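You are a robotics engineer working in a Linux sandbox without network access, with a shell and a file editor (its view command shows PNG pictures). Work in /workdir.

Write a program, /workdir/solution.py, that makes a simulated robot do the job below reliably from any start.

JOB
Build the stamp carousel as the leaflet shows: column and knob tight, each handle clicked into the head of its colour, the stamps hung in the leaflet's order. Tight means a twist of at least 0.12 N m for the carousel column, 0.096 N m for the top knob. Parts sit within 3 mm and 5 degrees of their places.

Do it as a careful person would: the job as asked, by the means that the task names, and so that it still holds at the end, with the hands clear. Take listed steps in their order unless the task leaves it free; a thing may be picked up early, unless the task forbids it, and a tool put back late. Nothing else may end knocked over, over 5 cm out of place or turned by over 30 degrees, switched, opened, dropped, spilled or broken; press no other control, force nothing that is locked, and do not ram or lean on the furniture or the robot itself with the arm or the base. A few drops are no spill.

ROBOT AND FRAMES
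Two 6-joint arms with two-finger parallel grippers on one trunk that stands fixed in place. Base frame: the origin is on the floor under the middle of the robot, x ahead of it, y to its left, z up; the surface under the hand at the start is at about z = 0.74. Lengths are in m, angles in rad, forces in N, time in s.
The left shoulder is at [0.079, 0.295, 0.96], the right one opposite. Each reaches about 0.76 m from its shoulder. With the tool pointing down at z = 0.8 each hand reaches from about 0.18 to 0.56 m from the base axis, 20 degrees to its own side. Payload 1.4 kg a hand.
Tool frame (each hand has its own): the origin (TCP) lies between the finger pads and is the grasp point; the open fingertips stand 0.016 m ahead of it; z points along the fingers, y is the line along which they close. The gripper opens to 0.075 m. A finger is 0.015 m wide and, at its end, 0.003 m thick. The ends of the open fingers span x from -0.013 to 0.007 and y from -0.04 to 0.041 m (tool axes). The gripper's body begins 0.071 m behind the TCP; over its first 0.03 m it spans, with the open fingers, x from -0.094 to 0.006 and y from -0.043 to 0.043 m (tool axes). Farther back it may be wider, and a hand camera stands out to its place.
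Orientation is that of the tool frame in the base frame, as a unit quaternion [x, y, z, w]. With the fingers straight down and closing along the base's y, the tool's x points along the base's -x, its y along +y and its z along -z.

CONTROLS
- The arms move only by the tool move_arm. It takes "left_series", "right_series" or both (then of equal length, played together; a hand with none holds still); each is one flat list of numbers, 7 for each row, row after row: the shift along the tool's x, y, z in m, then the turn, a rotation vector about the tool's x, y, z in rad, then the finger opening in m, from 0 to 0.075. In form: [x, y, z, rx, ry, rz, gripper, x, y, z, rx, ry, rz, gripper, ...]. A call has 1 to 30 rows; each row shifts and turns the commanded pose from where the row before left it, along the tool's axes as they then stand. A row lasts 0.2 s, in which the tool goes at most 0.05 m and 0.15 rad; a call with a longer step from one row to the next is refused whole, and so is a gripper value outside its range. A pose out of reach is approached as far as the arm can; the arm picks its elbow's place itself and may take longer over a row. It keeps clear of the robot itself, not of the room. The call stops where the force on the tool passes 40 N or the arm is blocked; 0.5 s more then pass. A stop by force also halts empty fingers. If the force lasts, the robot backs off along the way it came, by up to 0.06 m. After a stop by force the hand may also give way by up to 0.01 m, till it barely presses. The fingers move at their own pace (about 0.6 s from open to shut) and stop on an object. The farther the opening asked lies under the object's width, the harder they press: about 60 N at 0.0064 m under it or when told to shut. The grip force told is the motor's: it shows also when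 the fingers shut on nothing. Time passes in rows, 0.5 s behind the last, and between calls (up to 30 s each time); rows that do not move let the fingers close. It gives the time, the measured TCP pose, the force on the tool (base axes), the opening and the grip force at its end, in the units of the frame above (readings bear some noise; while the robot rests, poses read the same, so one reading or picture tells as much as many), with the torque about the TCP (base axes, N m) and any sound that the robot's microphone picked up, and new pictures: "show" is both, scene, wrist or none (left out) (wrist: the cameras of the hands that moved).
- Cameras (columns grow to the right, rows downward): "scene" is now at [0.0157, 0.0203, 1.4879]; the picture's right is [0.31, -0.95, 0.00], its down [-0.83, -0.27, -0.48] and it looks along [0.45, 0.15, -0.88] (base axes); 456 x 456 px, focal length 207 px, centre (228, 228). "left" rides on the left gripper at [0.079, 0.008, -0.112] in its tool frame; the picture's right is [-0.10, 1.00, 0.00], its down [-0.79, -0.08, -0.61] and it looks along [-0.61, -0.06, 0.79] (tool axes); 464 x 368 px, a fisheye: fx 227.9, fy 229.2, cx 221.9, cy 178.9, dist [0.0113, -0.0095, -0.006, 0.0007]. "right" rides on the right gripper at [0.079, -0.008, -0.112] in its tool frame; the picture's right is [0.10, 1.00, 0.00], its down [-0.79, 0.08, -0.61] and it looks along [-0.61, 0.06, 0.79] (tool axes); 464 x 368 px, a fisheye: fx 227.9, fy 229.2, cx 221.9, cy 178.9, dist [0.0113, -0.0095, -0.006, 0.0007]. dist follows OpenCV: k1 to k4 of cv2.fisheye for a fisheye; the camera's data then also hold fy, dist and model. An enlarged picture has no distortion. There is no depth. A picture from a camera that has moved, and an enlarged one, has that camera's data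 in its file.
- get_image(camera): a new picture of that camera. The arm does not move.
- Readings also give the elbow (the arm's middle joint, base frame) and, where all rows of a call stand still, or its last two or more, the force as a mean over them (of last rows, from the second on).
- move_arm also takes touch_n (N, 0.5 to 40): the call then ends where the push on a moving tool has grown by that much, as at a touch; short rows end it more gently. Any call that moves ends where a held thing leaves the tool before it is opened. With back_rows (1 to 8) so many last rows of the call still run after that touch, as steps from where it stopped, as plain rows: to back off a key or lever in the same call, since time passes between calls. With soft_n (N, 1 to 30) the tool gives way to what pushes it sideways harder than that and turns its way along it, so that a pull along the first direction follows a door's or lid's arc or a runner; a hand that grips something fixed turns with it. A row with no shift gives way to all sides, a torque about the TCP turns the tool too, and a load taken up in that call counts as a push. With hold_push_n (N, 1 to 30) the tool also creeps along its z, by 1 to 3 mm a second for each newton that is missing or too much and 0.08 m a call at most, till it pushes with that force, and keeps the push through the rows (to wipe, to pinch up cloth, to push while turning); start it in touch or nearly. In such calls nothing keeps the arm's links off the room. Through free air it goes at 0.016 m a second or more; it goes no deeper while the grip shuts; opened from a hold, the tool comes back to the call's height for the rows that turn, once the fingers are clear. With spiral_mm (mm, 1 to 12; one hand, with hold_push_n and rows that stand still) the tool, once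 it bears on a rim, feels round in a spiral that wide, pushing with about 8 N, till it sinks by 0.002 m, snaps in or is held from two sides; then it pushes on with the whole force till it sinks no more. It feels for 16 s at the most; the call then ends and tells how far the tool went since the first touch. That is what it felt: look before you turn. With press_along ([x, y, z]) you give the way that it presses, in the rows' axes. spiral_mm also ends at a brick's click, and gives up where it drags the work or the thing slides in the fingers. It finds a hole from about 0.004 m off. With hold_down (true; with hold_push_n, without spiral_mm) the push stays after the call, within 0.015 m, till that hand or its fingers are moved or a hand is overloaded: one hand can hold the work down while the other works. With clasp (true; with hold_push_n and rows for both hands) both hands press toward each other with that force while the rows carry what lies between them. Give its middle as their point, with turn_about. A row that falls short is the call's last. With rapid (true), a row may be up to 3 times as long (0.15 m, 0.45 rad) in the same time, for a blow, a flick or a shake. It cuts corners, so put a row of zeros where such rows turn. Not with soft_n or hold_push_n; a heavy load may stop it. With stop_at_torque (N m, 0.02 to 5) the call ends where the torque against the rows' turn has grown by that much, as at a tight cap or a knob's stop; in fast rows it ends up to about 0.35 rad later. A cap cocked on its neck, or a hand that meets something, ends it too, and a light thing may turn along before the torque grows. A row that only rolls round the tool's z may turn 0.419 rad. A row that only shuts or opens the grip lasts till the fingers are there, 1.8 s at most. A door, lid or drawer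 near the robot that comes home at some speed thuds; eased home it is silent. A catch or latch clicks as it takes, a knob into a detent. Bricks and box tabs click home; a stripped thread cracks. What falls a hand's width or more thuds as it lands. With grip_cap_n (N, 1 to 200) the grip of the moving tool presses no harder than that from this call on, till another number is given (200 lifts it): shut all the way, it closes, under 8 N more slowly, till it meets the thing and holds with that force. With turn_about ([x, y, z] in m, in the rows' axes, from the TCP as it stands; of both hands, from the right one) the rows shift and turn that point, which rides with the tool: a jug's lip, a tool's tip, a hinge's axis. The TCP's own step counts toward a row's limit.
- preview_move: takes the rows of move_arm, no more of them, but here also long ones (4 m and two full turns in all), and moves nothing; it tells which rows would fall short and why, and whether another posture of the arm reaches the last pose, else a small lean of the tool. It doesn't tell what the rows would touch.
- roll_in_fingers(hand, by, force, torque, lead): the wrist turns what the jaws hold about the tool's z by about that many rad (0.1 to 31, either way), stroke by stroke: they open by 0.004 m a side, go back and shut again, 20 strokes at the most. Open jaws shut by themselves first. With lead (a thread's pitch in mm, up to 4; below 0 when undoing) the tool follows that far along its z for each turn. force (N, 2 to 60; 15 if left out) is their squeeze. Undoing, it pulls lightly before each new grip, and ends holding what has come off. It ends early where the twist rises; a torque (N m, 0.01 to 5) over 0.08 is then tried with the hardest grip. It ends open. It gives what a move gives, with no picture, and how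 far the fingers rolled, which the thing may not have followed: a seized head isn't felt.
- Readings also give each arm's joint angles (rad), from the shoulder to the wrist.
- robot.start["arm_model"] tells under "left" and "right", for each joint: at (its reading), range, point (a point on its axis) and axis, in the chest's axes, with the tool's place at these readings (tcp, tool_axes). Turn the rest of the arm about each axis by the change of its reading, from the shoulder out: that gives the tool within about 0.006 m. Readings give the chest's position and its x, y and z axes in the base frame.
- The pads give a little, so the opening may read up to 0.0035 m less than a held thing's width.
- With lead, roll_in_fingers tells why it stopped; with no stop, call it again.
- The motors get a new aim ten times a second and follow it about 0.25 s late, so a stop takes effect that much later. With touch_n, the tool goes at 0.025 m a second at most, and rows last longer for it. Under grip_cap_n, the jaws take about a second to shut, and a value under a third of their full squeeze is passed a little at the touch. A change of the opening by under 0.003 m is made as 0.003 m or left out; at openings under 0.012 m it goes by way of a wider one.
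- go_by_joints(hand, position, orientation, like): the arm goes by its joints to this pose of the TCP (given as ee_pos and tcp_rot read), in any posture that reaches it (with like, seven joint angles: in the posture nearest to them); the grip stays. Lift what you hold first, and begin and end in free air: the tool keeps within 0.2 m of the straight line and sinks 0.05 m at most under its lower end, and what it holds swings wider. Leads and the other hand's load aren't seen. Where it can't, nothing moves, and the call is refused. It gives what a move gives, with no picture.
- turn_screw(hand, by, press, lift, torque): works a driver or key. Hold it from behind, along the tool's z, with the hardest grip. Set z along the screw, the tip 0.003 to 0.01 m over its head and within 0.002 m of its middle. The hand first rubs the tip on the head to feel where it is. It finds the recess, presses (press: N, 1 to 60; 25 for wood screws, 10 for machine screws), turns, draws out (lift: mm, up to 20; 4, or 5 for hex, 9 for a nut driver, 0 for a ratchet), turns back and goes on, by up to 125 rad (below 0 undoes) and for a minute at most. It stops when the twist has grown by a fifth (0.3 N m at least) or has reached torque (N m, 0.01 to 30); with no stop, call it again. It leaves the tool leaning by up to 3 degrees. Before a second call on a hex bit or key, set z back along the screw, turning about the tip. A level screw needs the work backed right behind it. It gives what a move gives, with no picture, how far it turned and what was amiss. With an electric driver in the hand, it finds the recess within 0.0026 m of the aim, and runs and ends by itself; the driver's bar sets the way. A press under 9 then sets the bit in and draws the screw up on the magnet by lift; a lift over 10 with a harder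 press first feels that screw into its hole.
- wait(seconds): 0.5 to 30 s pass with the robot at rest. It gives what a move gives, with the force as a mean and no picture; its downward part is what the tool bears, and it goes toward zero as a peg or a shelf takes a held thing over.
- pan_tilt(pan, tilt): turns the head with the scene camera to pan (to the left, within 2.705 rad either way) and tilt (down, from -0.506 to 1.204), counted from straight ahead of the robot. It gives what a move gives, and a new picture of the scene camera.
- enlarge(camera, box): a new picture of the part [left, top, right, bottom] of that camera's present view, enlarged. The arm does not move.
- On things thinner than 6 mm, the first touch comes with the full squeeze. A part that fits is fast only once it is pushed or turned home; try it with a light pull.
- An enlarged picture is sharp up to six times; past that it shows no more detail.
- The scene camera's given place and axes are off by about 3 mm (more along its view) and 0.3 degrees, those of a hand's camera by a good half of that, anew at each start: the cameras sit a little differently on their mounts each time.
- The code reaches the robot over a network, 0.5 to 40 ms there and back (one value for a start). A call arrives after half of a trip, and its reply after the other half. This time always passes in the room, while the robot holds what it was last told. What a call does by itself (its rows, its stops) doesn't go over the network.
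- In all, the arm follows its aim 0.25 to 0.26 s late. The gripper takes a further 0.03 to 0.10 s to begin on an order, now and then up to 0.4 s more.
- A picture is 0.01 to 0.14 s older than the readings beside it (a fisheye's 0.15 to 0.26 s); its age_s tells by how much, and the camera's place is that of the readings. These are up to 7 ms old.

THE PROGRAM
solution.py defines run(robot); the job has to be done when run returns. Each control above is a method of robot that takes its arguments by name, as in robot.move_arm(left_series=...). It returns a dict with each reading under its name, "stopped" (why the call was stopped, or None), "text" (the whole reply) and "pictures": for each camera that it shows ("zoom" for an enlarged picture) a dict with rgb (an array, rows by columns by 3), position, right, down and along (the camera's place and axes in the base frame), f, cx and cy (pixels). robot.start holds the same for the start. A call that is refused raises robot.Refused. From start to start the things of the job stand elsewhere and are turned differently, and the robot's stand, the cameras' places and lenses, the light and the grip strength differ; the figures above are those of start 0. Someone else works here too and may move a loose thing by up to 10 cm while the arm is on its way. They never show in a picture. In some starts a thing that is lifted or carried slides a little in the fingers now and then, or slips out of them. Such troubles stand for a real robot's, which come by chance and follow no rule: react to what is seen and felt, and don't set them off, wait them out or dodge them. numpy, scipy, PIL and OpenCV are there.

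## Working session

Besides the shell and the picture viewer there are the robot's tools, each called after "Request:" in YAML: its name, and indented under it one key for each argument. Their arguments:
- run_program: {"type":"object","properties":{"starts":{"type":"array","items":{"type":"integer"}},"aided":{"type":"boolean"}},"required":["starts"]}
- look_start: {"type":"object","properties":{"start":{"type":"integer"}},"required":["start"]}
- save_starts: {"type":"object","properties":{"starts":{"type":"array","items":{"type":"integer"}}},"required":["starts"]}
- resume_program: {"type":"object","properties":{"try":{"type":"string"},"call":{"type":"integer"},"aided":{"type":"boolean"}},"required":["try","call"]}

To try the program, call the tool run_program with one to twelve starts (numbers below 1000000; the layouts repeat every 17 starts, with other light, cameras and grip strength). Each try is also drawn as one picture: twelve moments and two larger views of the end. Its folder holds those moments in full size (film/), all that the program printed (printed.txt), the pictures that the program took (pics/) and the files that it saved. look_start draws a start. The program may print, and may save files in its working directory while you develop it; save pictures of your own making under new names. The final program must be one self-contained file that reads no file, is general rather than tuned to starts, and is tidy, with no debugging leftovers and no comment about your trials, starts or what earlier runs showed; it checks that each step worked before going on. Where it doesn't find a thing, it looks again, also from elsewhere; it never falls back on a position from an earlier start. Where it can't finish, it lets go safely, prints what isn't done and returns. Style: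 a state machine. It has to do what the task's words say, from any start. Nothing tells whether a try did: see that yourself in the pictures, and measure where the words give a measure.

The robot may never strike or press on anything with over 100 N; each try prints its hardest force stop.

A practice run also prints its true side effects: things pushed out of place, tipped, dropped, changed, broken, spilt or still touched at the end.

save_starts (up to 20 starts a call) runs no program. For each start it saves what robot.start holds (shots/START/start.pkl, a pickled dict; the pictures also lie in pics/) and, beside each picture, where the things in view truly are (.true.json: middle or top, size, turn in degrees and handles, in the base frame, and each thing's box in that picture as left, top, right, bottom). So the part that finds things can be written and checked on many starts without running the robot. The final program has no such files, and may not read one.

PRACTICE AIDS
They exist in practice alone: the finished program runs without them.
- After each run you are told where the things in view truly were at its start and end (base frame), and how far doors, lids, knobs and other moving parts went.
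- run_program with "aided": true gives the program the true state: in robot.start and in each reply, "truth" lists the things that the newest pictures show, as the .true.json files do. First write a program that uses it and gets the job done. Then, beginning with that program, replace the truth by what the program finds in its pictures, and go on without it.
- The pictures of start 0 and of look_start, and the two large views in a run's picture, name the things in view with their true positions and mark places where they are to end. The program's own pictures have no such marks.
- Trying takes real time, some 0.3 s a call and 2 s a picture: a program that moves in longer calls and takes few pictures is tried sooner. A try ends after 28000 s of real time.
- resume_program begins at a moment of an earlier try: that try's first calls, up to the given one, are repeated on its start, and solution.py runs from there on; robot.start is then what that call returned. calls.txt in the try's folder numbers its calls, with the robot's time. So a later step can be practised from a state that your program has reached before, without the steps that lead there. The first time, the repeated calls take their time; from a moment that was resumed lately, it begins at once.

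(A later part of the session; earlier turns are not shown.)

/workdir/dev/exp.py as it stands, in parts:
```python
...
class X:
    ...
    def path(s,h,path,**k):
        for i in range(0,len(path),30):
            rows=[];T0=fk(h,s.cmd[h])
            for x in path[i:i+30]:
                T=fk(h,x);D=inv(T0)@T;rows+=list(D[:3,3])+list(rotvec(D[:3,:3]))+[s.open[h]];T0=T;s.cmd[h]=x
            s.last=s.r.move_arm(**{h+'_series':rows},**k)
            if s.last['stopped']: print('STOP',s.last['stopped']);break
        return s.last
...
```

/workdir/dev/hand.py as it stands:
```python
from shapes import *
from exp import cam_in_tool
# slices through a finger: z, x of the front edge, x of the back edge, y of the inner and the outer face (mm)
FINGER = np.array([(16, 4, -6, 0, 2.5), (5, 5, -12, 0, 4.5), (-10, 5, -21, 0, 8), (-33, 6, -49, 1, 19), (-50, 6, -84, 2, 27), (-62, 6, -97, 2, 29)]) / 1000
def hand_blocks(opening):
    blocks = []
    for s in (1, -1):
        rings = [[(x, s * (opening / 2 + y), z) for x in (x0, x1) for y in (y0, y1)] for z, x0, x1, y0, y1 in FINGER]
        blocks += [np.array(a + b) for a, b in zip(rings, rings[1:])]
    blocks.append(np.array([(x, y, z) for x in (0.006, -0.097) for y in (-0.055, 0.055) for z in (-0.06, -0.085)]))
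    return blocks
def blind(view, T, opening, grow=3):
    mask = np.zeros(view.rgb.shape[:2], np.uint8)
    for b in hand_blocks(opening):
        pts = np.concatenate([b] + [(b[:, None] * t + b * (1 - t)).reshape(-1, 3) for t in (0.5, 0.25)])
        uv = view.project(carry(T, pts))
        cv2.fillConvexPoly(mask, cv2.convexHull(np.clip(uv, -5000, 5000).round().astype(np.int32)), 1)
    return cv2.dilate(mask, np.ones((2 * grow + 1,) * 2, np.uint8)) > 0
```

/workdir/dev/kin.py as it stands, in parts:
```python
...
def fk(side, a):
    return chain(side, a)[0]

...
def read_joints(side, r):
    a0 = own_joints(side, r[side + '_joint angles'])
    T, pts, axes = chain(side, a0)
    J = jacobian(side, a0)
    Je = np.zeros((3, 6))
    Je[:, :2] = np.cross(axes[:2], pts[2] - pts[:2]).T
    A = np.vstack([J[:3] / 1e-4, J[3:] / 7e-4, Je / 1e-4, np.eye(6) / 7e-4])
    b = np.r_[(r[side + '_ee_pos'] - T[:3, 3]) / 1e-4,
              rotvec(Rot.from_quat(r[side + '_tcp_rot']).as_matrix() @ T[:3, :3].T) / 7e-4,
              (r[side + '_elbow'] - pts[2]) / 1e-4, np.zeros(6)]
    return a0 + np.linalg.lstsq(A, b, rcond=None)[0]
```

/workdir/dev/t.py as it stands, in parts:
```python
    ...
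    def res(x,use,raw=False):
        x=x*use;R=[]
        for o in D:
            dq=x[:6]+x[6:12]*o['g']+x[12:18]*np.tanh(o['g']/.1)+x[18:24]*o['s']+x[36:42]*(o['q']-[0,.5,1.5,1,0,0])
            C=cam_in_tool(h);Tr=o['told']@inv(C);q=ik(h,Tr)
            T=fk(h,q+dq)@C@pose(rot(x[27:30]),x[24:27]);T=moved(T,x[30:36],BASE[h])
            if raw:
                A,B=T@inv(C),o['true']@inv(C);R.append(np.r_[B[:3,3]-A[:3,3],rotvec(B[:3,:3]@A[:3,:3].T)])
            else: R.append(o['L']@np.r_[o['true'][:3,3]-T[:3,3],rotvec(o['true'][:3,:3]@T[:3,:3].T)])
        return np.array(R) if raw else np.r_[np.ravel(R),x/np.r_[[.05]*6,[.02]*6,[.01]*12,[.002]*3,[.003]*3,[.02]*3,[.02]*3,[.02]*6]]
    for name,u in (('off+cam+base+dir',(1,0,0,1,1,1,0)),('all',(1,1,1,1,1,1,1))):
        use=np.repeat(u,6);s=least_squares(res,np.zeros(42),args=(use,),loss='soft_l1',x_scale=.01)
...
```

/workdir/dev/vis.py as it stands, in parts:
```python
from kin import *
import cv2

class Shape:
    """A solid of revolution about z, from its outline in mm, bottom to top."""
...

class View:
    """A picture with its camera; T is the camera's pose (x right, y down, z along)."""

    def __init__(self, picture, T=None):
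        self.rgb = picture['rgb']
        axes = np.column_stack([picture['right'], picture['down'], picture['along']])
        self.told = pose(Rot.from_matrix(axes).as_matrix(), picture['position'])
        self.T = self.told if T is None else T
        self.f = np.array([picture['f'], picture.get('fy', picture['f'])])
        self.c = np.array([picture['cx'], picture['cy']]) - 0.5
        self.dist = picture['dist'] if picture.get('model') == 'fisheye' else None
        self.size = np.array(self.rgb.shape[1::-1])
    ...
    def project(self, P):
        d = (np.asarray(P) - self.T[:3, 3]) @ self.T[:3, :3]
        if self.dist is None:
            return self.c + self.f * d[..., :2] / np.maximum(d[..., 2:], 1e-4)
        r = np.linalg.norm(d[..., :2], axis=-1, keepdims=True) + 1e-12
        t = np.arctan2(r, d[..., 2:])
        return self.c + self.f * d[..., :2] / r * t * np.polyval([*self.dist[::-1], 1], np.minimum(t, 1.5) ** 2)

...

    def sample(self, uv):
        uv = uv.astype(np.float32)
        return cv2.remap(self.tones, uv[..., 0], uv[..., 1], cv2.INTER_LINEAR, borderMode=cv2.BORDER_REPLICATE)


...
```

```bash
cd /workdir/dev; export OMP_NUM_THREADS=1 OPENBLAS_NUM_THREADS=1; python3 - <<'EOF'
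s=open('t.py').read()
s=s.replace("(('off+cam',(1,0,0,0,1,0,0)),('+comp',(1,1,0,0,1,0,0)),('+play',(1,1,1,1,1,0,0)),('+base',(1,1,1,1,1,1,0)),('+scale',(1,1,1,1,1,0,1)))","(('off+cam+base+dir',(1,0,0,1,1,1,0)),('all',(1,1,1,1,1,1,1)))")
s=s.replace("if name in('+play','+scale'): ","").replace("[.004]*3,[.01]*3","[.02]*3,[.02]*3")
open('t.py','w').write(s)
EOF
time python3 t.py
```

```text
right off+cam+base+dir 307 [0.8 0.6 0.6 3.5 4.8 1.8]
[[ 11.7  31.8 -14.   79.9 -48.  -49.2]
 [ -0.   -0.    0.   -0.    0.   -0. ]
 [  0.    0.   -0.    0.   -0.    0. ]
 [ -3.7  -2.   -0.3  -1.3  -3.   -1.6]
 [  0.2   1.7  -4.1  -1.5   0.7   0.7]
 [ 14.9  -0.2  -5.5   4.5 -21.1   1.8]
 [ -0.   -0.    0.   -0.   -0.    0. ]]
right all 200 [0.6 0.5 0.4 1.9 2.9 1.2]
[[ 10.3  36.3  -7.1  80.2 -47.3 -48.3]
 [  0.   -1.1  -0.8   8.5  -6.    2. ]
 [  0.    1.2  -0.3   2.1   0.7   5.7]
 [ -3.4  -2.2  -0.3  -0.7  -2.   -1.8]
 [  0.2  -0.1  -1.6  -1.7   0.4   0.4]
 [ 15.3   0.5  -4.7   5.8 -24.6   1.6]
 [  1.7   5.9  -6.6  -4.8 -14.8   0.4]]
g [ 0.   9.9  5.   0.2 -0.   0. ] [0.  1.7 0.3 0.3 0.2 0. ]
left off+cam+base+dir 183 [0.8 0.7 0.7 3.1 4.4 1.9]
[[ -2.    3.5   5.6  21.4  -6.8 -17.7]
 [ -0.   -0.    0.    0.   -0.   -0. ]
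 [  0.   -0.   -0.   -0.    0.    0. ]
 [ -3.5  -1.2  -0.1  -0.4  -1.8  -1.7]
 [  2.    2.2  -3.3   1.6  -1.5  -1.7]
 [  6.6   1.9  -4.7   3.4 -10.   -0.3]
 [ -0.   -0.   -0.   -0.   -0.    0. ]]
left all 122 [0.6 0.5 0.4 2.  2.3 1.4]
[[ -1.9 -13.3  -5.7  29.6  -6.3 -18.8]
 [ -0.    1.6   0.9  -2.9   1.3  -1.4]
 [ -0.   -0.5  -0.2   2.8   1.9  -3.5]
 [ -3.2  -1.5  -0.2  -0.4  -1.6  -1.5]
 [  2.2   1.4  -2.2   1.2  -2.   -2.1]
 [  5.8   1.6  -5.9   2.6  -9.8  -0.3]
 [ -3.   -1.2   2.8  -3.6   1.9  -0.5]]
g [ 0.   9.1  4.8  0.2 -0.   0. ] [0.  1.6 0.4 0.4 0.2 0. ]
real	0m22.432s
user	0m22.243s
sys	0m0.088s
```

```bash
cd /workdir/dev
mkdir -p src; cat > src/10_geometry.py <<'EOF'
import numpy as np
import cv2
from scipy.spatial.transform import Rotation as Rot

TABLE = 0.74
UP = np.array([0.0, 0.0, 1.0])


# ---------------------------------------------------------------- geometry

def norm(v):
    return np.linalg.norm(v, axis=-1)


def unit(v):
    v = np.asarray(v, float)
    return v / np.maximum(norm(v), 1e-12)[..., None]


def flat(v):
    return np.asarray(v, float) * [1, 1, 0]


def bearing(angle):
    return np.stack([np.cos(angle), np.sin(angle), 0 * np.asarray(angle, float)], -1)


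def rot(v):
    return Rot.from_rotvec(v).as_matrix()


def rotvec(R):
    return Rot.from_matrix(R).as_rotvec()


def pose(R=np.eye(3), p=(0, 0, 0)):
    R, p = np.asarray(R), np.asarray(p)
    T = np.zeros(np.broadcast_shapes(R.shape[:-2], p.shape[:-1]) + (4, 4))
    T[..., :3, :3], T[..., :3, 3], T[..., 3, 3] = R, p, 1
    return T


def inv(T):
    R = np.swapaxes(T[..., :3, :3], -1, -2)
    return pose(R, -(R @ T[..., :3, 3:])[..., 0])


def carry(T, P):
    return np.asarray(P) @ T[:3, :3].T + T[:3, 3]


def shifted(T, by):
    return pose(p=by) @ T


def moved(T, twist, about):
    """T after a shift (twist[:3]) and a turn (twist[3:]) about a point."""
    R = rot(twist[3:])
    return pose(R, about + twist[:3] - R @ about) @ T


def turned(T, turn, about):
    return moved(T, np.r_[0, 0, 0, turn], about)


def swing(a, b):
    """The least turn that takes direction a to direction b."""
    axis = np.cross(a, b)
    return unit(axis) * np.arctan2(norm(axis), a @ b)


def slant(T):
    return np.arccos(np.clip(T[2, 2], -1, 1))


def slide(A, B, about=(0, 0, 0), step=0.01):
    """Poses from A to B, with a point (in their own frame) on a straight line."""
    turn = rotvec(B[:3, :3] @ A[:3, :3].T)
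    p, q = carry(A, about), carry(B, about)
    count = int(max(norm(q - p) / step, norm(turn) / (8 * step))) + 1
    return np.array([moved(A, np.r_[q - p, turn] * t, p) for t in np.arange(1, count + 1) / count])


# ---------------------------------------------------------------- kinematics

SHOULDER = {'left': np.array([0.06, 0.3, 0.96]), 'right': np.array([0.06, -0.3, 0.96])}
UPPER, FORE, FORE_BEND = 0.264, np.hypot(0.245, 0.06), np.arctan2(0.06, 0.245)
WRIST, HAND = 0.074, np.array([0.044, 0.0, 0.1663])
LOWEST = np.array([-2.5, -1.536, 0.42, -1.536, -1.536, -2.059])
HIGHEST = np.array([2.5, 2.059, 3.054, 1.536, 1.536, 2.059])


def chain(side, a):
    """Tool pose, and a point and the axis of each joint, for joint angles of shape (..., 6)."""
    a = np.asarray(a, float)
    out, across = bearing(a[..., 0]), bearing(a[..., 0] + np.pi / 2)
    a2, a3, a4, a5, a6 = (a[..., j, None] for j in range(1, 6))

    def ray(angle):
        return np.sin(angle) * out + np.cos(angle) * UP

    shoulder = SHOULDER[side] + 0.02 * out
    elbow = shoulder + UPPER * ray(a2)
    wrist = elbow + FORE * ray(a2 + a3 - FORE_BEND)
    u, k = ray(a2 + a3 + a4), ray(a2 + a3 + a4 - np.pi / 2)
    centre = wrist + WRIST * u
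    z = np.cos(a5) * u + np.sin(a5) * across
    x = -np.cos(a6) * k - np.sin(a6) * (np.cos(a5) * across - np.sin(a5) * u)
    R = np.stack([x, np.cross(z, x), z], -1)
    points = np.stack([SHOULDER[side] + 0 * out, shoulder, elbow, wrist, centre, centre], -2)
    return pose(R, centre + R @ HAND), points, np.stack([UP + 0 * out, across, across, across, k, -z], -2)


def jacobian(side, a, point=None):
    T, points, axes = chain(side, a)
    return np.vstack([np.cross(axes, (T[:3, 3] if point is None else point) - points).T, axes.T])


def inverse_chain(side, T):
    """Elbow-up joint angles for tool poses of shape (..., 4, 4); NaN where out of reach."""
    x, z = T[..., :3, 0], T[..., :3, 2]
    d = T[..., :3, 3] - T[..., :3, :3] @ HAND - SHOULDER[side]
    a1 = np.arctan2(d[..., 1], d[..., 0])
    out, across = bearing(a1), bearing(a1 + np.pi / 2)
    a5 = np.arcsin(np.clip((z * across).sum(-1), -1, 1))
    pitch = np.arctan2((z * out).sum(-1), z[..., 2]) % (2 * np.pi)
    s, c = np.sin(pitch), np.cos(pitch)
    r, h = (d * out).sum(-1) - 0.02 - WRIST * s, d[..., 2] - WRIST * c
    cosine = (r * r + h * h - UPPER ** 2 - FORE ** 2) / (2 * UPPER * FORE)
    bend = np.arccos(np.where(np.abs(cosine) <= 1, cosine, np.nan))
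    a2 = np.arctan2(r, h) - np.arctan2(FORE * np.sin(bend), UPPER + FORE * cosine)
    xo, xa, xu = (x * out).sum(-1), (x * across).sum(-1), x[..., 2]
    a6 = np.arctan2(np.sin(a5) * (s * xo + c * xu) - np.cos(a5) * xa, c * xo - s * xu)
    return np.stack([a1, a2, bend + FORE_BEND, pitch - a2 - bend - FORE_BEND, a5, a6], -1)


def gravity_load(side, a):
    """Rough torque of the arm's own weight at each joint."""
    T, p, axes = chain(side, a)
    centres = np.array([(p[1] + p[2]) / 2, (p[2] + p[3]) / 2, (p[3] + p[4]) / 2, p[4], carry(T, [-0.04, 0, -0.08])])
    beyond = np.array([1.3, 1.0, 0.45, 0.35, 0.7]) * 9.81 * (np.arange(1, 6) >= np.arange(6)[:, None])
    return (np.cross(beyond @ centres - beyond.sum(1)[:, None] * p, -UP) * axes).sum(1)


def read_joints(side, reply):
    """Motor angles, sharpened by the finer readings of the tool and the elbow."""
    s, q = (1 if side == 'right' else -1), reply[side + '_joint angles']
    q = np.array([s * q[0], q[1], q[3], q[4], s * (np.pi / 2 - q[5]), -s * q[6]])
    T, points, axes = chain(side, q)
    J, elbow = jacobian(side, q), np.zeros((3, 6))
    elbow[:, :2] = np.cross(axes[:2], points[2] - points[:2]).T
    turn = rotvec(Rot.from_quat(reply[side + '_tcp_rot']).as_matrix() @ T[:3, :3].T)
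    A = np.vstack([7 * J[:3], J[3:], 7 * elbow, np.eye(6)])
    b = np.r_[7 * (reply[side + '_ee_pos'] - T[:3, 3]), turn, 7 * (reply[side + '_elbow'] - points[2]), np.zeros(6)]
    return q + np.linalg.lstsq(A, b, rcond=None)[0]


def camera_mount(side):
    s = 1 if side == 'left' else -1
    right, along = unit([-0.0975 * s, 0.9952, 0]), np.array([-0.6094, -0.0597 * s, 0.7906])
    along = unit(along - right * (right @ along))
    return pose(np.column_stack([right, np.cross(along, right), along]), [0.079, 0.0077 * s, -0.1127])


def tool_axes(heading, lean=0.0):
    """Tool pointing down, its camera on the side away from the heading, its tip leaning to the heading."""
    heading, lean = np.broadcast_arrays(np.asarray(heading, float), np.asarray(lean, float))
    y = bearing(heading + np.pi / 2)
    z = np.sin(lean)[..., None] * bearing(heading) - np.cos(lean)[..., None] * UP
    return np.stack([np.cross(y, z), y, z], -1)


# Slices through a finger: z, x of its front and back edge, y of its inner and outer face.
FINGER = np.array([(16, 4, -6, 0, 2.5), (5, 5, -12, 0, 4.5), (-10, 5, -21, 0, 8), (-33, 6, -49, 1, 19),
                   (-50, 6, -84, 2, 27), (-62, 6, -97, 2, 29)]) / 1000


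def hand_blocks(opening):
    """The hand as convex blocks of corner points, in the tool frame."""
    blocks = [np.array([(x, y, z) for x in (0.006, -0.097) for y in (-0.055, 0.055) for z in (-0.06, -0.085)])]
    for s in (1, -1):
        rings = [[(x, s * (opening / 2 + y), z) for x in (x0, x1) for y in (y0, y1)] for z, x0, x1, y0, y1 in FINGER]
        blocks += [np.array(a + b) for a, b in zip(rings, rings[1:])]
    return blocks


EOF
cat > src/30_arm.py <<'EOF'
# ---------------------------------------------------------------- one arm

class Setback(Exception):
    """A step did not go as meant; the job looks round and takes it up again."""


class Calibration:
    """How the true arm differs from its readings, learnt from sightings by the hand camera."""

    OFFSET, BASE, MOUNT, PLAY, SAG, FLOP = (slice(6 * k, 6 * k + 6) for k in range(6))
    USUAL = np.r_[np.zeros(18), -3.4, -1.8, -0.3, -0.8, -1.9, -1.7, 0, 0, 0, 3, 2, 0, 0, 0, 0, 2, 1.5, 0] / 1000
    SPREAD = np.r_[30, 40, 40, 60, 60, 60, 20, 20, 20, 25, 25, 25, 1.5, 1.5, 1.5, 3, 3, 3,
                   1, 1, 0.7, 1, 1, 1, 0.1, 1.5, 2, 5, 5, 3, 0.1, 0.1, 0.1, 2, 2, 3] / 1000

    def __init__(self, side):
        self.side, self.sightings = side, []
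        self.use(self.USUAL.copy())

    def use(self, x):
        self.x = x
        self.base = moved(np.eye(4), x[self.BASE], SHOULDER[self.side])
        self.mount = camera_mount(self.side) @ moved(np.eye(4), x[self.MOUNT], np.zeros(3))

    def error(self, load, flank):
        x = self.x
        return x[self.OFFSET] + x[self.PLAY] * flank + x[self.SAG] * load + x[self.FLOP] * np.tanh(load / 0.1)

    def learn(self, q, flank, camera, info):
        floor = np.diag(np.repeat([0.0004, 0.0015], 3) ** 2)
        info = np.linalg.inv(np.linalg.inv(info + np.eye(6)) + floor)
        self.sightings.append((q, flank, gravity_load(self.side, q), camera, info))
        for _ in range(4):
            H = np.diag(self.SPREAD ** -2.0)
            b = H @ (self.USUAL - self.x)
            for q, flank, load, camera, info in self.sightings:
                a = q + self.error(load, flank)
                own = chain(self.side, a)[0] @ self.mount
                T = self.base @ own
                Jq = np.kron(np.eye(2), self.base[:3, :3]) @ jacobian(self.side, a, own[:3, 3])
                Jb = np.eye(6)
                Jb[:3, 3:] = np.cross(np.eye(3), T[:3, 3] - SHOULDER[self.side]).T
                J = np.hstack([Jq, Jb, np.kron(np.eye(2), T[:3, :3]), Jq * flank, Jq * load, Jq * np.tanh(load / 0.1)])
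                miss = np.r_[camera[:3, 3] - T[:3, 3], rotvec(camera[:3, :3] @ T[:3, :3].T)]
                W = info / (1 + miss @ info @ miss / 30)
                H, b = H + J.T @ W @ J, b + J.T @ W @ miss
            self.use(self.x + np.linalg.solve(H, b))


class Arm:
    """Moves one arm in true joint angles, making up for its friction, play and calibration."""

    PLAY = np.array([3.4, 2.0, 1.0, 1.5, 2.0, 1.7]) / 1000

    def __init__(self, robot, side):
        self.robot, self.side, self.cal = robot, side, Calibration(side)
        self.lead = np.array([[8, 18, 12, 9, 10, 12], [-8, -25, -14, -13, -10, -12]]) / 1000
        self.flank, self.held = np.zeros(6), None
        self.q = self.aim = read_joints(side, robot.start)
        self.take_readings(robot.start)
        self.grip = min(self.opening, 0.075)
        self.lens = robot.start['pictures'][side]

    def take_readings(self, reply):
        self.advance(read_joints(self.side, reply))
        self.opening, self.reply = reply[self.side + '_opening'], reply
        self.force = np.array(reply.get(self.side + '_mean force', reply[self.side + '_wrist_force']))

    def advance(self, q):
        self.flank = np.clip(self.flank + (q - self.q) / self.PLAY, -1, 1)
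        self.q = q

    @property
    def a(self):
        return self.q + self.cal.error(gravity_load(self.side, self.q), self.flank)

    @property
    def T(self):
        return self.pose_at(self.a)

    @property
    def camera(self):
        return self.T @ self.cal.mount

    def pose_at(self, a):
        return self.cal.base @ chain(self.side, a)[0]

    def joints_for(self, T, spare=0.05):
        a = inverse_chain(self.side, inv(self.cal.base) @ T)
        q = a - self.cal.x[Calibration.OFFSET]
        return np.where(np.all((q > LOWEST + spare) & (q < HIGHEST - spare), -1)[..., None], a, np.nan)

    def send(self, aims, grips, **options):
        """Command the motors through these angles, splitting steps too long for a row."""
        rows, now = [], self.aim
        for aim, grip in zip(aims, grips):
            aim = np.clip(aim, LOWEST - [0, 0, 0.08, 0, 0, 0] + 0.004, HIGHEST - 0.004)
            for count in range(1, 40):
                T = chain(self.side, np.linspace(now, aim, count + 1))[0]
                steps = inv(T[:-1]) @ T[1:]
                shift, turn = steps[:, :3, 3], rotvec(steps[:, :3, :3])
                if norm(shift).max() < 0.048 and norm(turn).max() < (0.43 if options.get('rapid') else 0.145):
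                    break
            rows += list(np.c_[shift, turn, [grip] * count])
            now = aim
        self.aim, self.grip = now, grips[-1]
        for first in range(0, len(rows), 30):
            series = [float(v) for v in np.ravel(rows[first:first + 30])]
            reply = self.robot.move_arm(**{self.side + '_series': series}, **options)
            if reply['stopped']:
                self.take_readings(reply)
                self.reset_aim()
                raise Setback('the %s arm stopped: %s' % (self.side, reply['stopped']))
        return reply

    def reset_aim(self):
        """Set the commanded pose to where the arm is."""
        T = chain(self.side, self.q)[0]
        self.aim = self.q
        self.take_readings(self.robot.go_by_joints(hand=self.side, position=T[:3, 3].tolist(),
                                                   orientation=Rot.from_matrix(T[:3, :3]).as_quat().tolist()))

    def follow(self, path, grip=None, bias=None, dwell=1, relax=True, **options):
        """Lead each motor past its friction along true joint angles; bias adds to the aims (a push)."""
        aims, lead = [], self.aim - self.q
        way, travel = np.zeros(6), np.zeros(6)
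        rest = self.lead.mean(0)
        for a in path:
            load = gravity_load(self.side, a)
            gap = a - self.q - self.cal.error(load, self.flank)
            step = np.where(np.abs(gap) > 0.0007, np.sign(gap), 0)
            q = np.where(step != 0, a - self.cal.error(load, step), self.q)
            lead = np.where(step > 0, self.lead[0], np.where(step < 0, self.lead[1], np.where(way != 0, lead, rest)))
            travel = np.where(step * way < 0, 0, travel) + np.abs(q - self.q)
            way = np.where(step != 0, step, way)
            self.advance(q)
            aims.append(q + lead)
        push = 0 if bias is None else np.asarray(bias)
        aims = list(np.array(aims) + push)
        aims += [aims[-1]] * dwell + [self.q + rest] * (relax and bias is None)
        meant = self.q
        self.take_readings(self.send(aims, [self.grip if grip is None else grip] * len(aims), **options))
        return meant - self.q, way * (travel > 0.004)

    def move(self, path, grip=None, **options):
        """Follow a path through free air, and learn the friction from what it falls short by."""
        short, way = self.follow(path, grip, **options)
        change = 0.4 * np.clip(short, -0.008, 0.008)
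        self.lead = self.lead + [change * (way > 0), change * (way < 0)]
        self.lead = np.array([np.clip(self.lead[0], 0.003, 0.045), np.clip(self.lead[1], -0.05, -0.003)])
        return short

    def settle(self, T, about=(0, 0, 0), within=0.0005, tries=5):
        """Bring a point of the tool to its place in T by small steps of as few joints as will do."""
        for _ in range(tries):
            now = self.T
            miss = np.r_[carry(T, about) - carry(now, about), rotvec(T[:3, :3] @ now[:3, :3].T)]
            if norm(miss[:3] * [1, 1, 0.6]) < within and norm(miss[3:]) < 0.02:
                return True
            a = self.a
            scale = np.array([1, 1, 0.6, 0.04, 0.04, 0.02])
            J = scale[:, None] * (np.kron(np.eye(2), self.cal.base[:3, :3]) @
                                  jacobian(self.side, a, carry(chain(self.side, a)[0], about)))
            best = None
            for used in (np.arange(1, 64)[:, None] >> np.arange(6)) & 1:
                step = np.linalg.lstsq(J * used, scale * miss, rcond=None)[0] * used
                cost = np.sum((J @ step - scale * miss) ** 2) + np.sum((J * used * 0.001) ** 2)
                if best is None or cost < best[0]:
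                    best = cost, step
            self.move([a + best[1]])
        return norm((carry(T, about) - carry(self.T, about)) * [1, 1, 0.6]) < within

    def paced(self, corners, step=0.035, turn=0.12):
        """Joint angles for each row through the corners, easing in and out."""
        corners = np.array([self.a, *corners])
        fine = np.concatenate([corners[:1]] + [np.linspace(a, b, 9)[1:] for a, b in zip(corners, corners[1:])])
        T = chain(self.side, fine)[0]
        steps = inv(T[:-1]) @ T[1:]
        time = np.r_[0, np.cumsum(np.maximum(norm(steps[:, :3, 3]) / step, norm(rotvec(steps[:, :3, :3])) / turn) + 1e-9)]
        t = np.linspace(0, 1, int(time[-1] * 1.2) + 3)[1:]
        t = time[-1] * (t - 0.2 * np.sin(2 * np.pi * t) / (2 * np.pi))
        return np.stack([np.interp(t, time, fine[:, j]) for j in range(6)], 1)

    def set_grip(self, opening, cap=None):
        options = {} if cap is None else {'grip_cap_n': cap}
        self.take_readings(self.send([self.aim] * 2, [opening] * 2, **options))


EOF
python3 - <<'EOF'
s=open('/workdir/dev/vis.py').read()
s=s.replace("from kin import *\nimport cv2\n\n","# ---------------------------------------------------------------- seeing\n\n")
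import re
s=re.sub(r"def carry\(T, P\):\n.*\n\n\n","",s)
s=re.sub(r"def moved\(T, twist, about\):\n.*\n.*\n\n\n","",s)
s=s.replace("""    def sample(self, uv):""",'''    def mask_hand(self, tool, opening):
        mask = np.zeros(self.rgb.shape[:2], np.uint8)
        for block in hand_blocks(opening):
            points = np.concatenate([(block[:, None] * t + block * (1 - t)).reshape(-1, 3) for t in (0.5, 0.25)])
            uv = np.clip(self.project(carry(tool, points)), -5000, 5000).round().astype(np.int32)
            cv2.fillConvexPoly(mask, cv2.convexHull(uv), 1)
        if self.dist is not None:
            mask[int(self.c[1] + 0.45 * self.f[1]):] = 1
        self.blind |= cv2.dilate(mask, np.ones((3, 3), np.uint8), iterations=int(1.5 + 0.008 * self.f[0])) > 0

    def sample(self, uv):''')
sh=open('/workdir/dev/shapes.py').read().split('\n')[1:8]
s=s.replace("\n\nclass View:","\n\n"+"\n".join(sh)+"\n\n\nclass View:")
open('/workdir/dev/src/20_vision.py','w').write(s+"\n\n")
EOF
cat > build.py <<'EOF'
import glob,sys
s=''.join(open(f).read().rstrip('\n')+'\n\n\n' for f in sorted(glob.glob('/workdir/dev/src/*.py'))).rstrip('\n')+'\n'
open('/workdir/dev/lib.py','w').write(s)
if len(sys.argv)>1: open('/workdir/solution.py','w').write(s)
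EOF
python3 build.py; python3 - <<'EOF'
import sys; sys.path.insert(0,'/workdir/dev')
import lib,kin,numpy as np
a=np.array([0,.3,1.5,.8,0,0])+np.random.default_rng(0).uniform(-.6,.6,(5,6))
T=lib.chain('left',a)[0];print(np.abs(T-[kin.fk('left',x) for x in a]).max(),np.abs(lib.inverse_chain('left',T)-a).max(),lib.gravity_load('left',a[0]))
EOF
cat > ../solution.py <<'EOF'
import sys; sys.path.insert(0,'/workdir/dev')
from lib import *
import pickle,time
np.set_printoptions(precision=1,suppress=True,linewidth=170)
def run(robot):
    arms={h:Arm(robot,h) for h in ('left','right')};log=[]
    def keep(r,cam,tag,arm=None):
        p=dict(r['pictures'][cam]);p.update(tag=tag,truth=r.get('truth'))
        if arm: p.update(q=arm.q,flank=arm.flank,hand=arm.side,open=arm.opening)
        log.append(p);return p
    try:
        for h,s in (('left',1),('right',-1)):
            arms[h].move(arms[h].paced([[.55*s,-.1,1.75,1.35,0,0]]))
        r=robot.pan_tilt(pan=0.15,tilt=0.95);v=View(keep(r,'scene','wide'))
        def zoom(P,half,tag):
            uv=v.project(np.array(P)+half*np.array([[1,1,0],[1,-1,0],[-1,1,0],[-1,-1,0]]));c=(uv.min(0)+uv.max(0))/2;w=np.ptp(uv,axis=0).max()/2
            keep(robot.enlarge(camera='scene',box=[float(x) for x in (*(c-w),*(c+w))]),'zoom',tag)
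        for X in (0.33,0.62):
            for Y in (-.28,-.02,.24,.5): zoom([X,Y,.75],.15,'map')
        zoom([.7,.15,.85],.3,'leaflet')
        for h,s in (('left',1),('right',-1)):
            A=arms[h]
            for x,y,z,hd,lean,side in ((.36,.3,.9,0,0,0),(.36,.15,.87,1.0,0,.3),(.4,.02,.9,-1.1,.1,-.2),(.33,.12,.88,-.3,-.25,.45),(.42,.12,.89,0,.75,0),(.44,.25,.88,.5,.5,-.4),(.38,.2,.86,-1.3,.4,0),(.3,.2,.88,1.4,.35,0)):
                P=np.array([x,y*s,z]);d=P-SHOULDER[h];b=np.arctan2(d[1],d[0])
                a=A.joints_for(pose(rot(side*s*bearing(b))@tool_axes(b+hd*s,lean),P))
                if np.isnan(a).any(): print('no',h,x,y);continue
                sh=A.move(A.paced([a]));keep(robot.get_image(camera=h),h,'cal',A)
                if robot.start['head pan, tilt'][0]==-0.051: print(h,sh*1000,(A.T[:3,3]-P)*1000)
            if robot.start['head pan, tilt'][0]==-0.051:
                rng=np.random.default_rng(0)
                for k in range(14):
                    T=pose(tool_axes(-.4*s,.5*(k%2)),np.array([.42,.12*s,.86])+rng.uniform(-.02,.02,3))
                    A.move(A.paced([A.joints_for(T)]));e=[norm(A.T[:3,3]-T[:3,3])]
                    for i in range(5):
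                        if A.settle(T,within=.0004,tries=1) and i: e.append(norm(A.T[:3,3]-T[:3,3]));break
                        e.append(norm(A.T[:3,3]-T[:3,3]))
                    print(np.array(e)*1000, round(norm(rotvec(A.T[:3,:3]@T[:3,:3].T))*1000))
                print(A.lead*1000)
            A.move(A.paced([[.55*s,-.1,1.75,1.35,0,0]]))
    finally: pickle.dump(log,open('log.pkl','wb'))
EOF
```

```text
1.1102230246251565e-16 1.1102230246251565e-15 [ 0.          4.889989    4.69630328  1.38590311  0.07582506 -0.01540859]
```

Request:
run_program:
  starts: [1]
  aided: true

```text
start 1: the program ran to its end; ended at 244 s after 155 calls; force stops 0; side effects: none; picture: runs/010_start1/film.png
truly, at the start (base frame, m): carousel foot middle [0.51, -0.04, 0.757], turned 93.0 degrees; stamp wheel middle [0.518, 0.316, 0.752], turned 177.0 degrees; brass collar middle [0.428, 0.088, 0.745], turned 137.0 degrees; stamp head middle [0.318, -0.199, 0.752], turned 176.0 degrees; stamp head middle [0.393, -0.025, 0.752], turned -3.0 degrees; stamp head middle [0.417, -0.193, 0.752], turned -134.0 degrees; stamp head middle [0.358, -0.126, 0.752], turned -45.0 degrees; stamp head middle [0.413, -0.122, 0.752], turned 12.0 degrees; stamp head middle [0.428, -0.358, 0.752], turned 51.0 degrees; carousel column middle [0.355, 0.236, 0.751], turned -179.0 degrees; top knob middle [0.452, 0.186, 0.754], turned -18.0 degrees; stamp handle middle [0.357, -0.284, 0.752], turned -165.0 degrees; stamp handle middle [0.599, 0.133, 0.752], turned -155.0 degrees; stamp handle middle [0.515, 0.109, 0.752], turned -27.0 degrees; stamp handle middle [0.725, -0.24, 0.752], turned 107.0 degrees; stamp handle middle [0.547, -0.315, 0.752], turned -177.0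 degrees
truly, at the end (base frame, m): carousel foot middle [0.51, -0.04, 0.757], turned 93.0 degrees; stamp wheel middle [0.518, 0.316, 0.752], turned 177.0 degrees; brass collar middle [0.428, 0.088, 0.745], turned 137.0 degrees; stamp head middle [0.318, -0.199, 0.752], turned 176.0 degrees; stamp head middle [0.393, -0.025, 0.752], turned -3.0 degrees; stamp head middle [0.417, -0.193, 0.752], turned -134.0 degrees; stamp head middle [0.358, -0.126, 0.752], turned -45.0 degrees; stamp head middle [0.413, -0.122, 0.752], turned 12.0 degrees; stamp head middle [0.428, -0.358, 0.752], turned 51.0 degrees; carousel column middle [0.355, 0.236, 0.751], turned -179.0 degrees; top knob middle [0.452, 0.186, 0.754], turned -18.0 degrees; stamp handle middle [0.357, -0.284, 0.752], turned -165.0 degrees; stamp handle middle [0.599, 0.133, 0.752], turned -155.0 degrees; stamp handle middle [0.515, 0.109, 0.752], turned -27.0 degrees; stamp handle middle [0.725, -0.24, 0.752], turned 107.0 degrees; stamp handle middle [0.547, -0.315, 0.752], turned -177.0 degrees
left [-4.  -2.7 -0.9  2.4  5.5 -7.5] [ 0.2 -0.9 -1. ]
left [-0.1  0.5 -2.3  4.2  6.6  9.1] [ 0.1 -0.4 -0.4]
left [ -3.4  11.1 -10.6   5.1  -3.2  -4.2] [-1.   0.8  0.7]
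left [-0.3 -6.2  9.2 -5.4  7.2  5.1] [ 0.2 -0.8 -0.4]
left [  4.2  -1.2   6.4 -10.   -6.6   0.7] [0.4 0.4 0.9]
left [-1.6 -2.5  1.9  6.  -0.3  4.3] [ 1.5  0.6 -0.1]
left [-0.3 -1.2  8.1 -5.3 -3.2 -5.1] [ 1.2 -0.3  1.4]
left [ 1.  -0.3  1.  -2.1  1.6  4.5] [-0.4 -0.1  0.1]
[1.2 3.9 0.8 3.4 0.6 1.1] 6
[1.5 0.4 0.4] 6
[2.3 0.4 0.4] 9
[3.  0.3 0.3] 4
[1.3 1.5 2.5 0.9 0.9 0.8] 6
[2.7 1.3 0.5 0.6 0.3] 3
[1.9 1.4 1.2 0.2] 6
[3.4 1.9 0.4] 5
[0.8 0.3 0.3] 6
[0.9 3.2 0.9 0.6 1.5 0.3] 15
[1.2 0.4 0.4] 6
[2.1 0.9 0.6 1.6 0.7 1.9] 16
[0.7 2.  2.2 2.4 1.  1.4] 9
[1.  0.9 0.2] 4
[[  7.3  22.4  16.1  16.6  15.4  17.5]
 [-11.  -28.2 -21.4 -20.4 -14.4 -10.9]]
right [  1.8  -3.6 -11.1  -0.8  -4.5   7.4] [-3.6  0.9 -3.2]
right [  1.8   1.8  -3.9   5.9  -6.9 -11. ] [-0.1  0.3 -0.8]
right [1.1 6.9 0.2 2.8 2.6 5.8] [0.3 0.3 1.4]
right [-0.8 -2.8  7.6  0.1 -5.9 -4.2] [ 0.8  1.6 -0.2]
right [ -1.9  -0.5  -0.6 -10.2   5.1  -3.3] [-1.6 -1.2 -1.3]
right [-2.2 -3.1  5.2  4.6  2.9  2. ] [2.2 0.  0.6]
right [ 0.7 -1.2 -1.1 -1.3 -2.2  8.8] [-1.   0.2 -0.3]
right [ 1.2  2.4  4.7 -2.8 -1.  -3.9] [0.8 0.4 1.5]
[1.9 0.3 0.3] 9
[1.1 0.6 0.4 0.3] 3
[1.3 0.9 0.3] 7
[2.3 0.3 0.3] 5
[2.1 0.4 0.3] 0
[0.9 0.6 0.2] 1
[0.8 0.6 2.  0.8 0.2] 4
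[1.3 1.5 1.2 1.2 1.2 1.3] 7
[2.8 0.3 0.3] 5
[1.5 1.1 0.4] 3
[2.2 2.5 2.3 1.3 2.  0.2] 5
[1.9 0.9 1.9 1.4 1.  0.7] 10
[1.6 0.8 0.4] 9
[2.1 0.6 1.1 1.3 0.2] 3
[[ 11.   26.8  16.6  14.   10.7  13.4]
 [ -9.2 -26.9 -20.5 -18.7 -12.7 -12.9]]
```

```bash
cd /workdir; head -24 $(ls -d runs/* | tail -1)/printed.txt
```

```text
left [-4.  -2.7 -0.9  2.4  5.5 -7.5] [ 0.2 -0.9 -1. ]
left [-0.1  0.5 -2.3  4.2  6.6  9.1] [ 0.1 -0.4 -0.4]
left [ -3.4  11.1 -10.6   5.1  -3.2  -4.2] [-1.   0.8  0.7]
left [-0.3 -6.2  9.2 -5.4  7.2  5.1] [ 0.2 -0.8 -0.4]
left [  4.2  -1.2   6.4 -10.   -6.6   0.7] [0.4 0.4 0.9]
left [-1.6 -2.5  1.9  6.  -0.3  4.3] [ 1.5  0.6 -0.1]
left [-0.3 -1.2  8.1 -5.3 -3.2 -5.1] [ 1.2 -0.3  1.4]
left [ 1.  -0.3  1.  -2.1  1.6  4.5] [-0.4 -0.1  0.1]
[1.2 3.9 0.8 3.4 0.6 1.1] 6
[1.5 0.4 0.4] 6
[2.3 0.4 0.4] 9
[3.  0.3 0.3] 4
[1.3 1.5 2.5 0.9 0.9 0.8] 6
[2.7 1.3 0.5 0.6 0.3] 3
[1.9 1.4 1.2 0.2] 6
[3.4 1.9 0.4] 5
[0.8 0.3 0.3] 6
[0.9 3.2 0.9 0.6 1.5 0.3] 15
[1.2 0.4 0.4] 6
[2.1 0.9 0.6 1.6 0.7 1.9] 16
[0.7 2.  2.2 2.4 1.  1.4] 9
[1.  0.9 0.2] 4
[[  7.3  22.4  16.1  16.6  15.4  17.5]
 [-11.  -28.2 -21.4 -20.4 -14.4 -10.9]]
```

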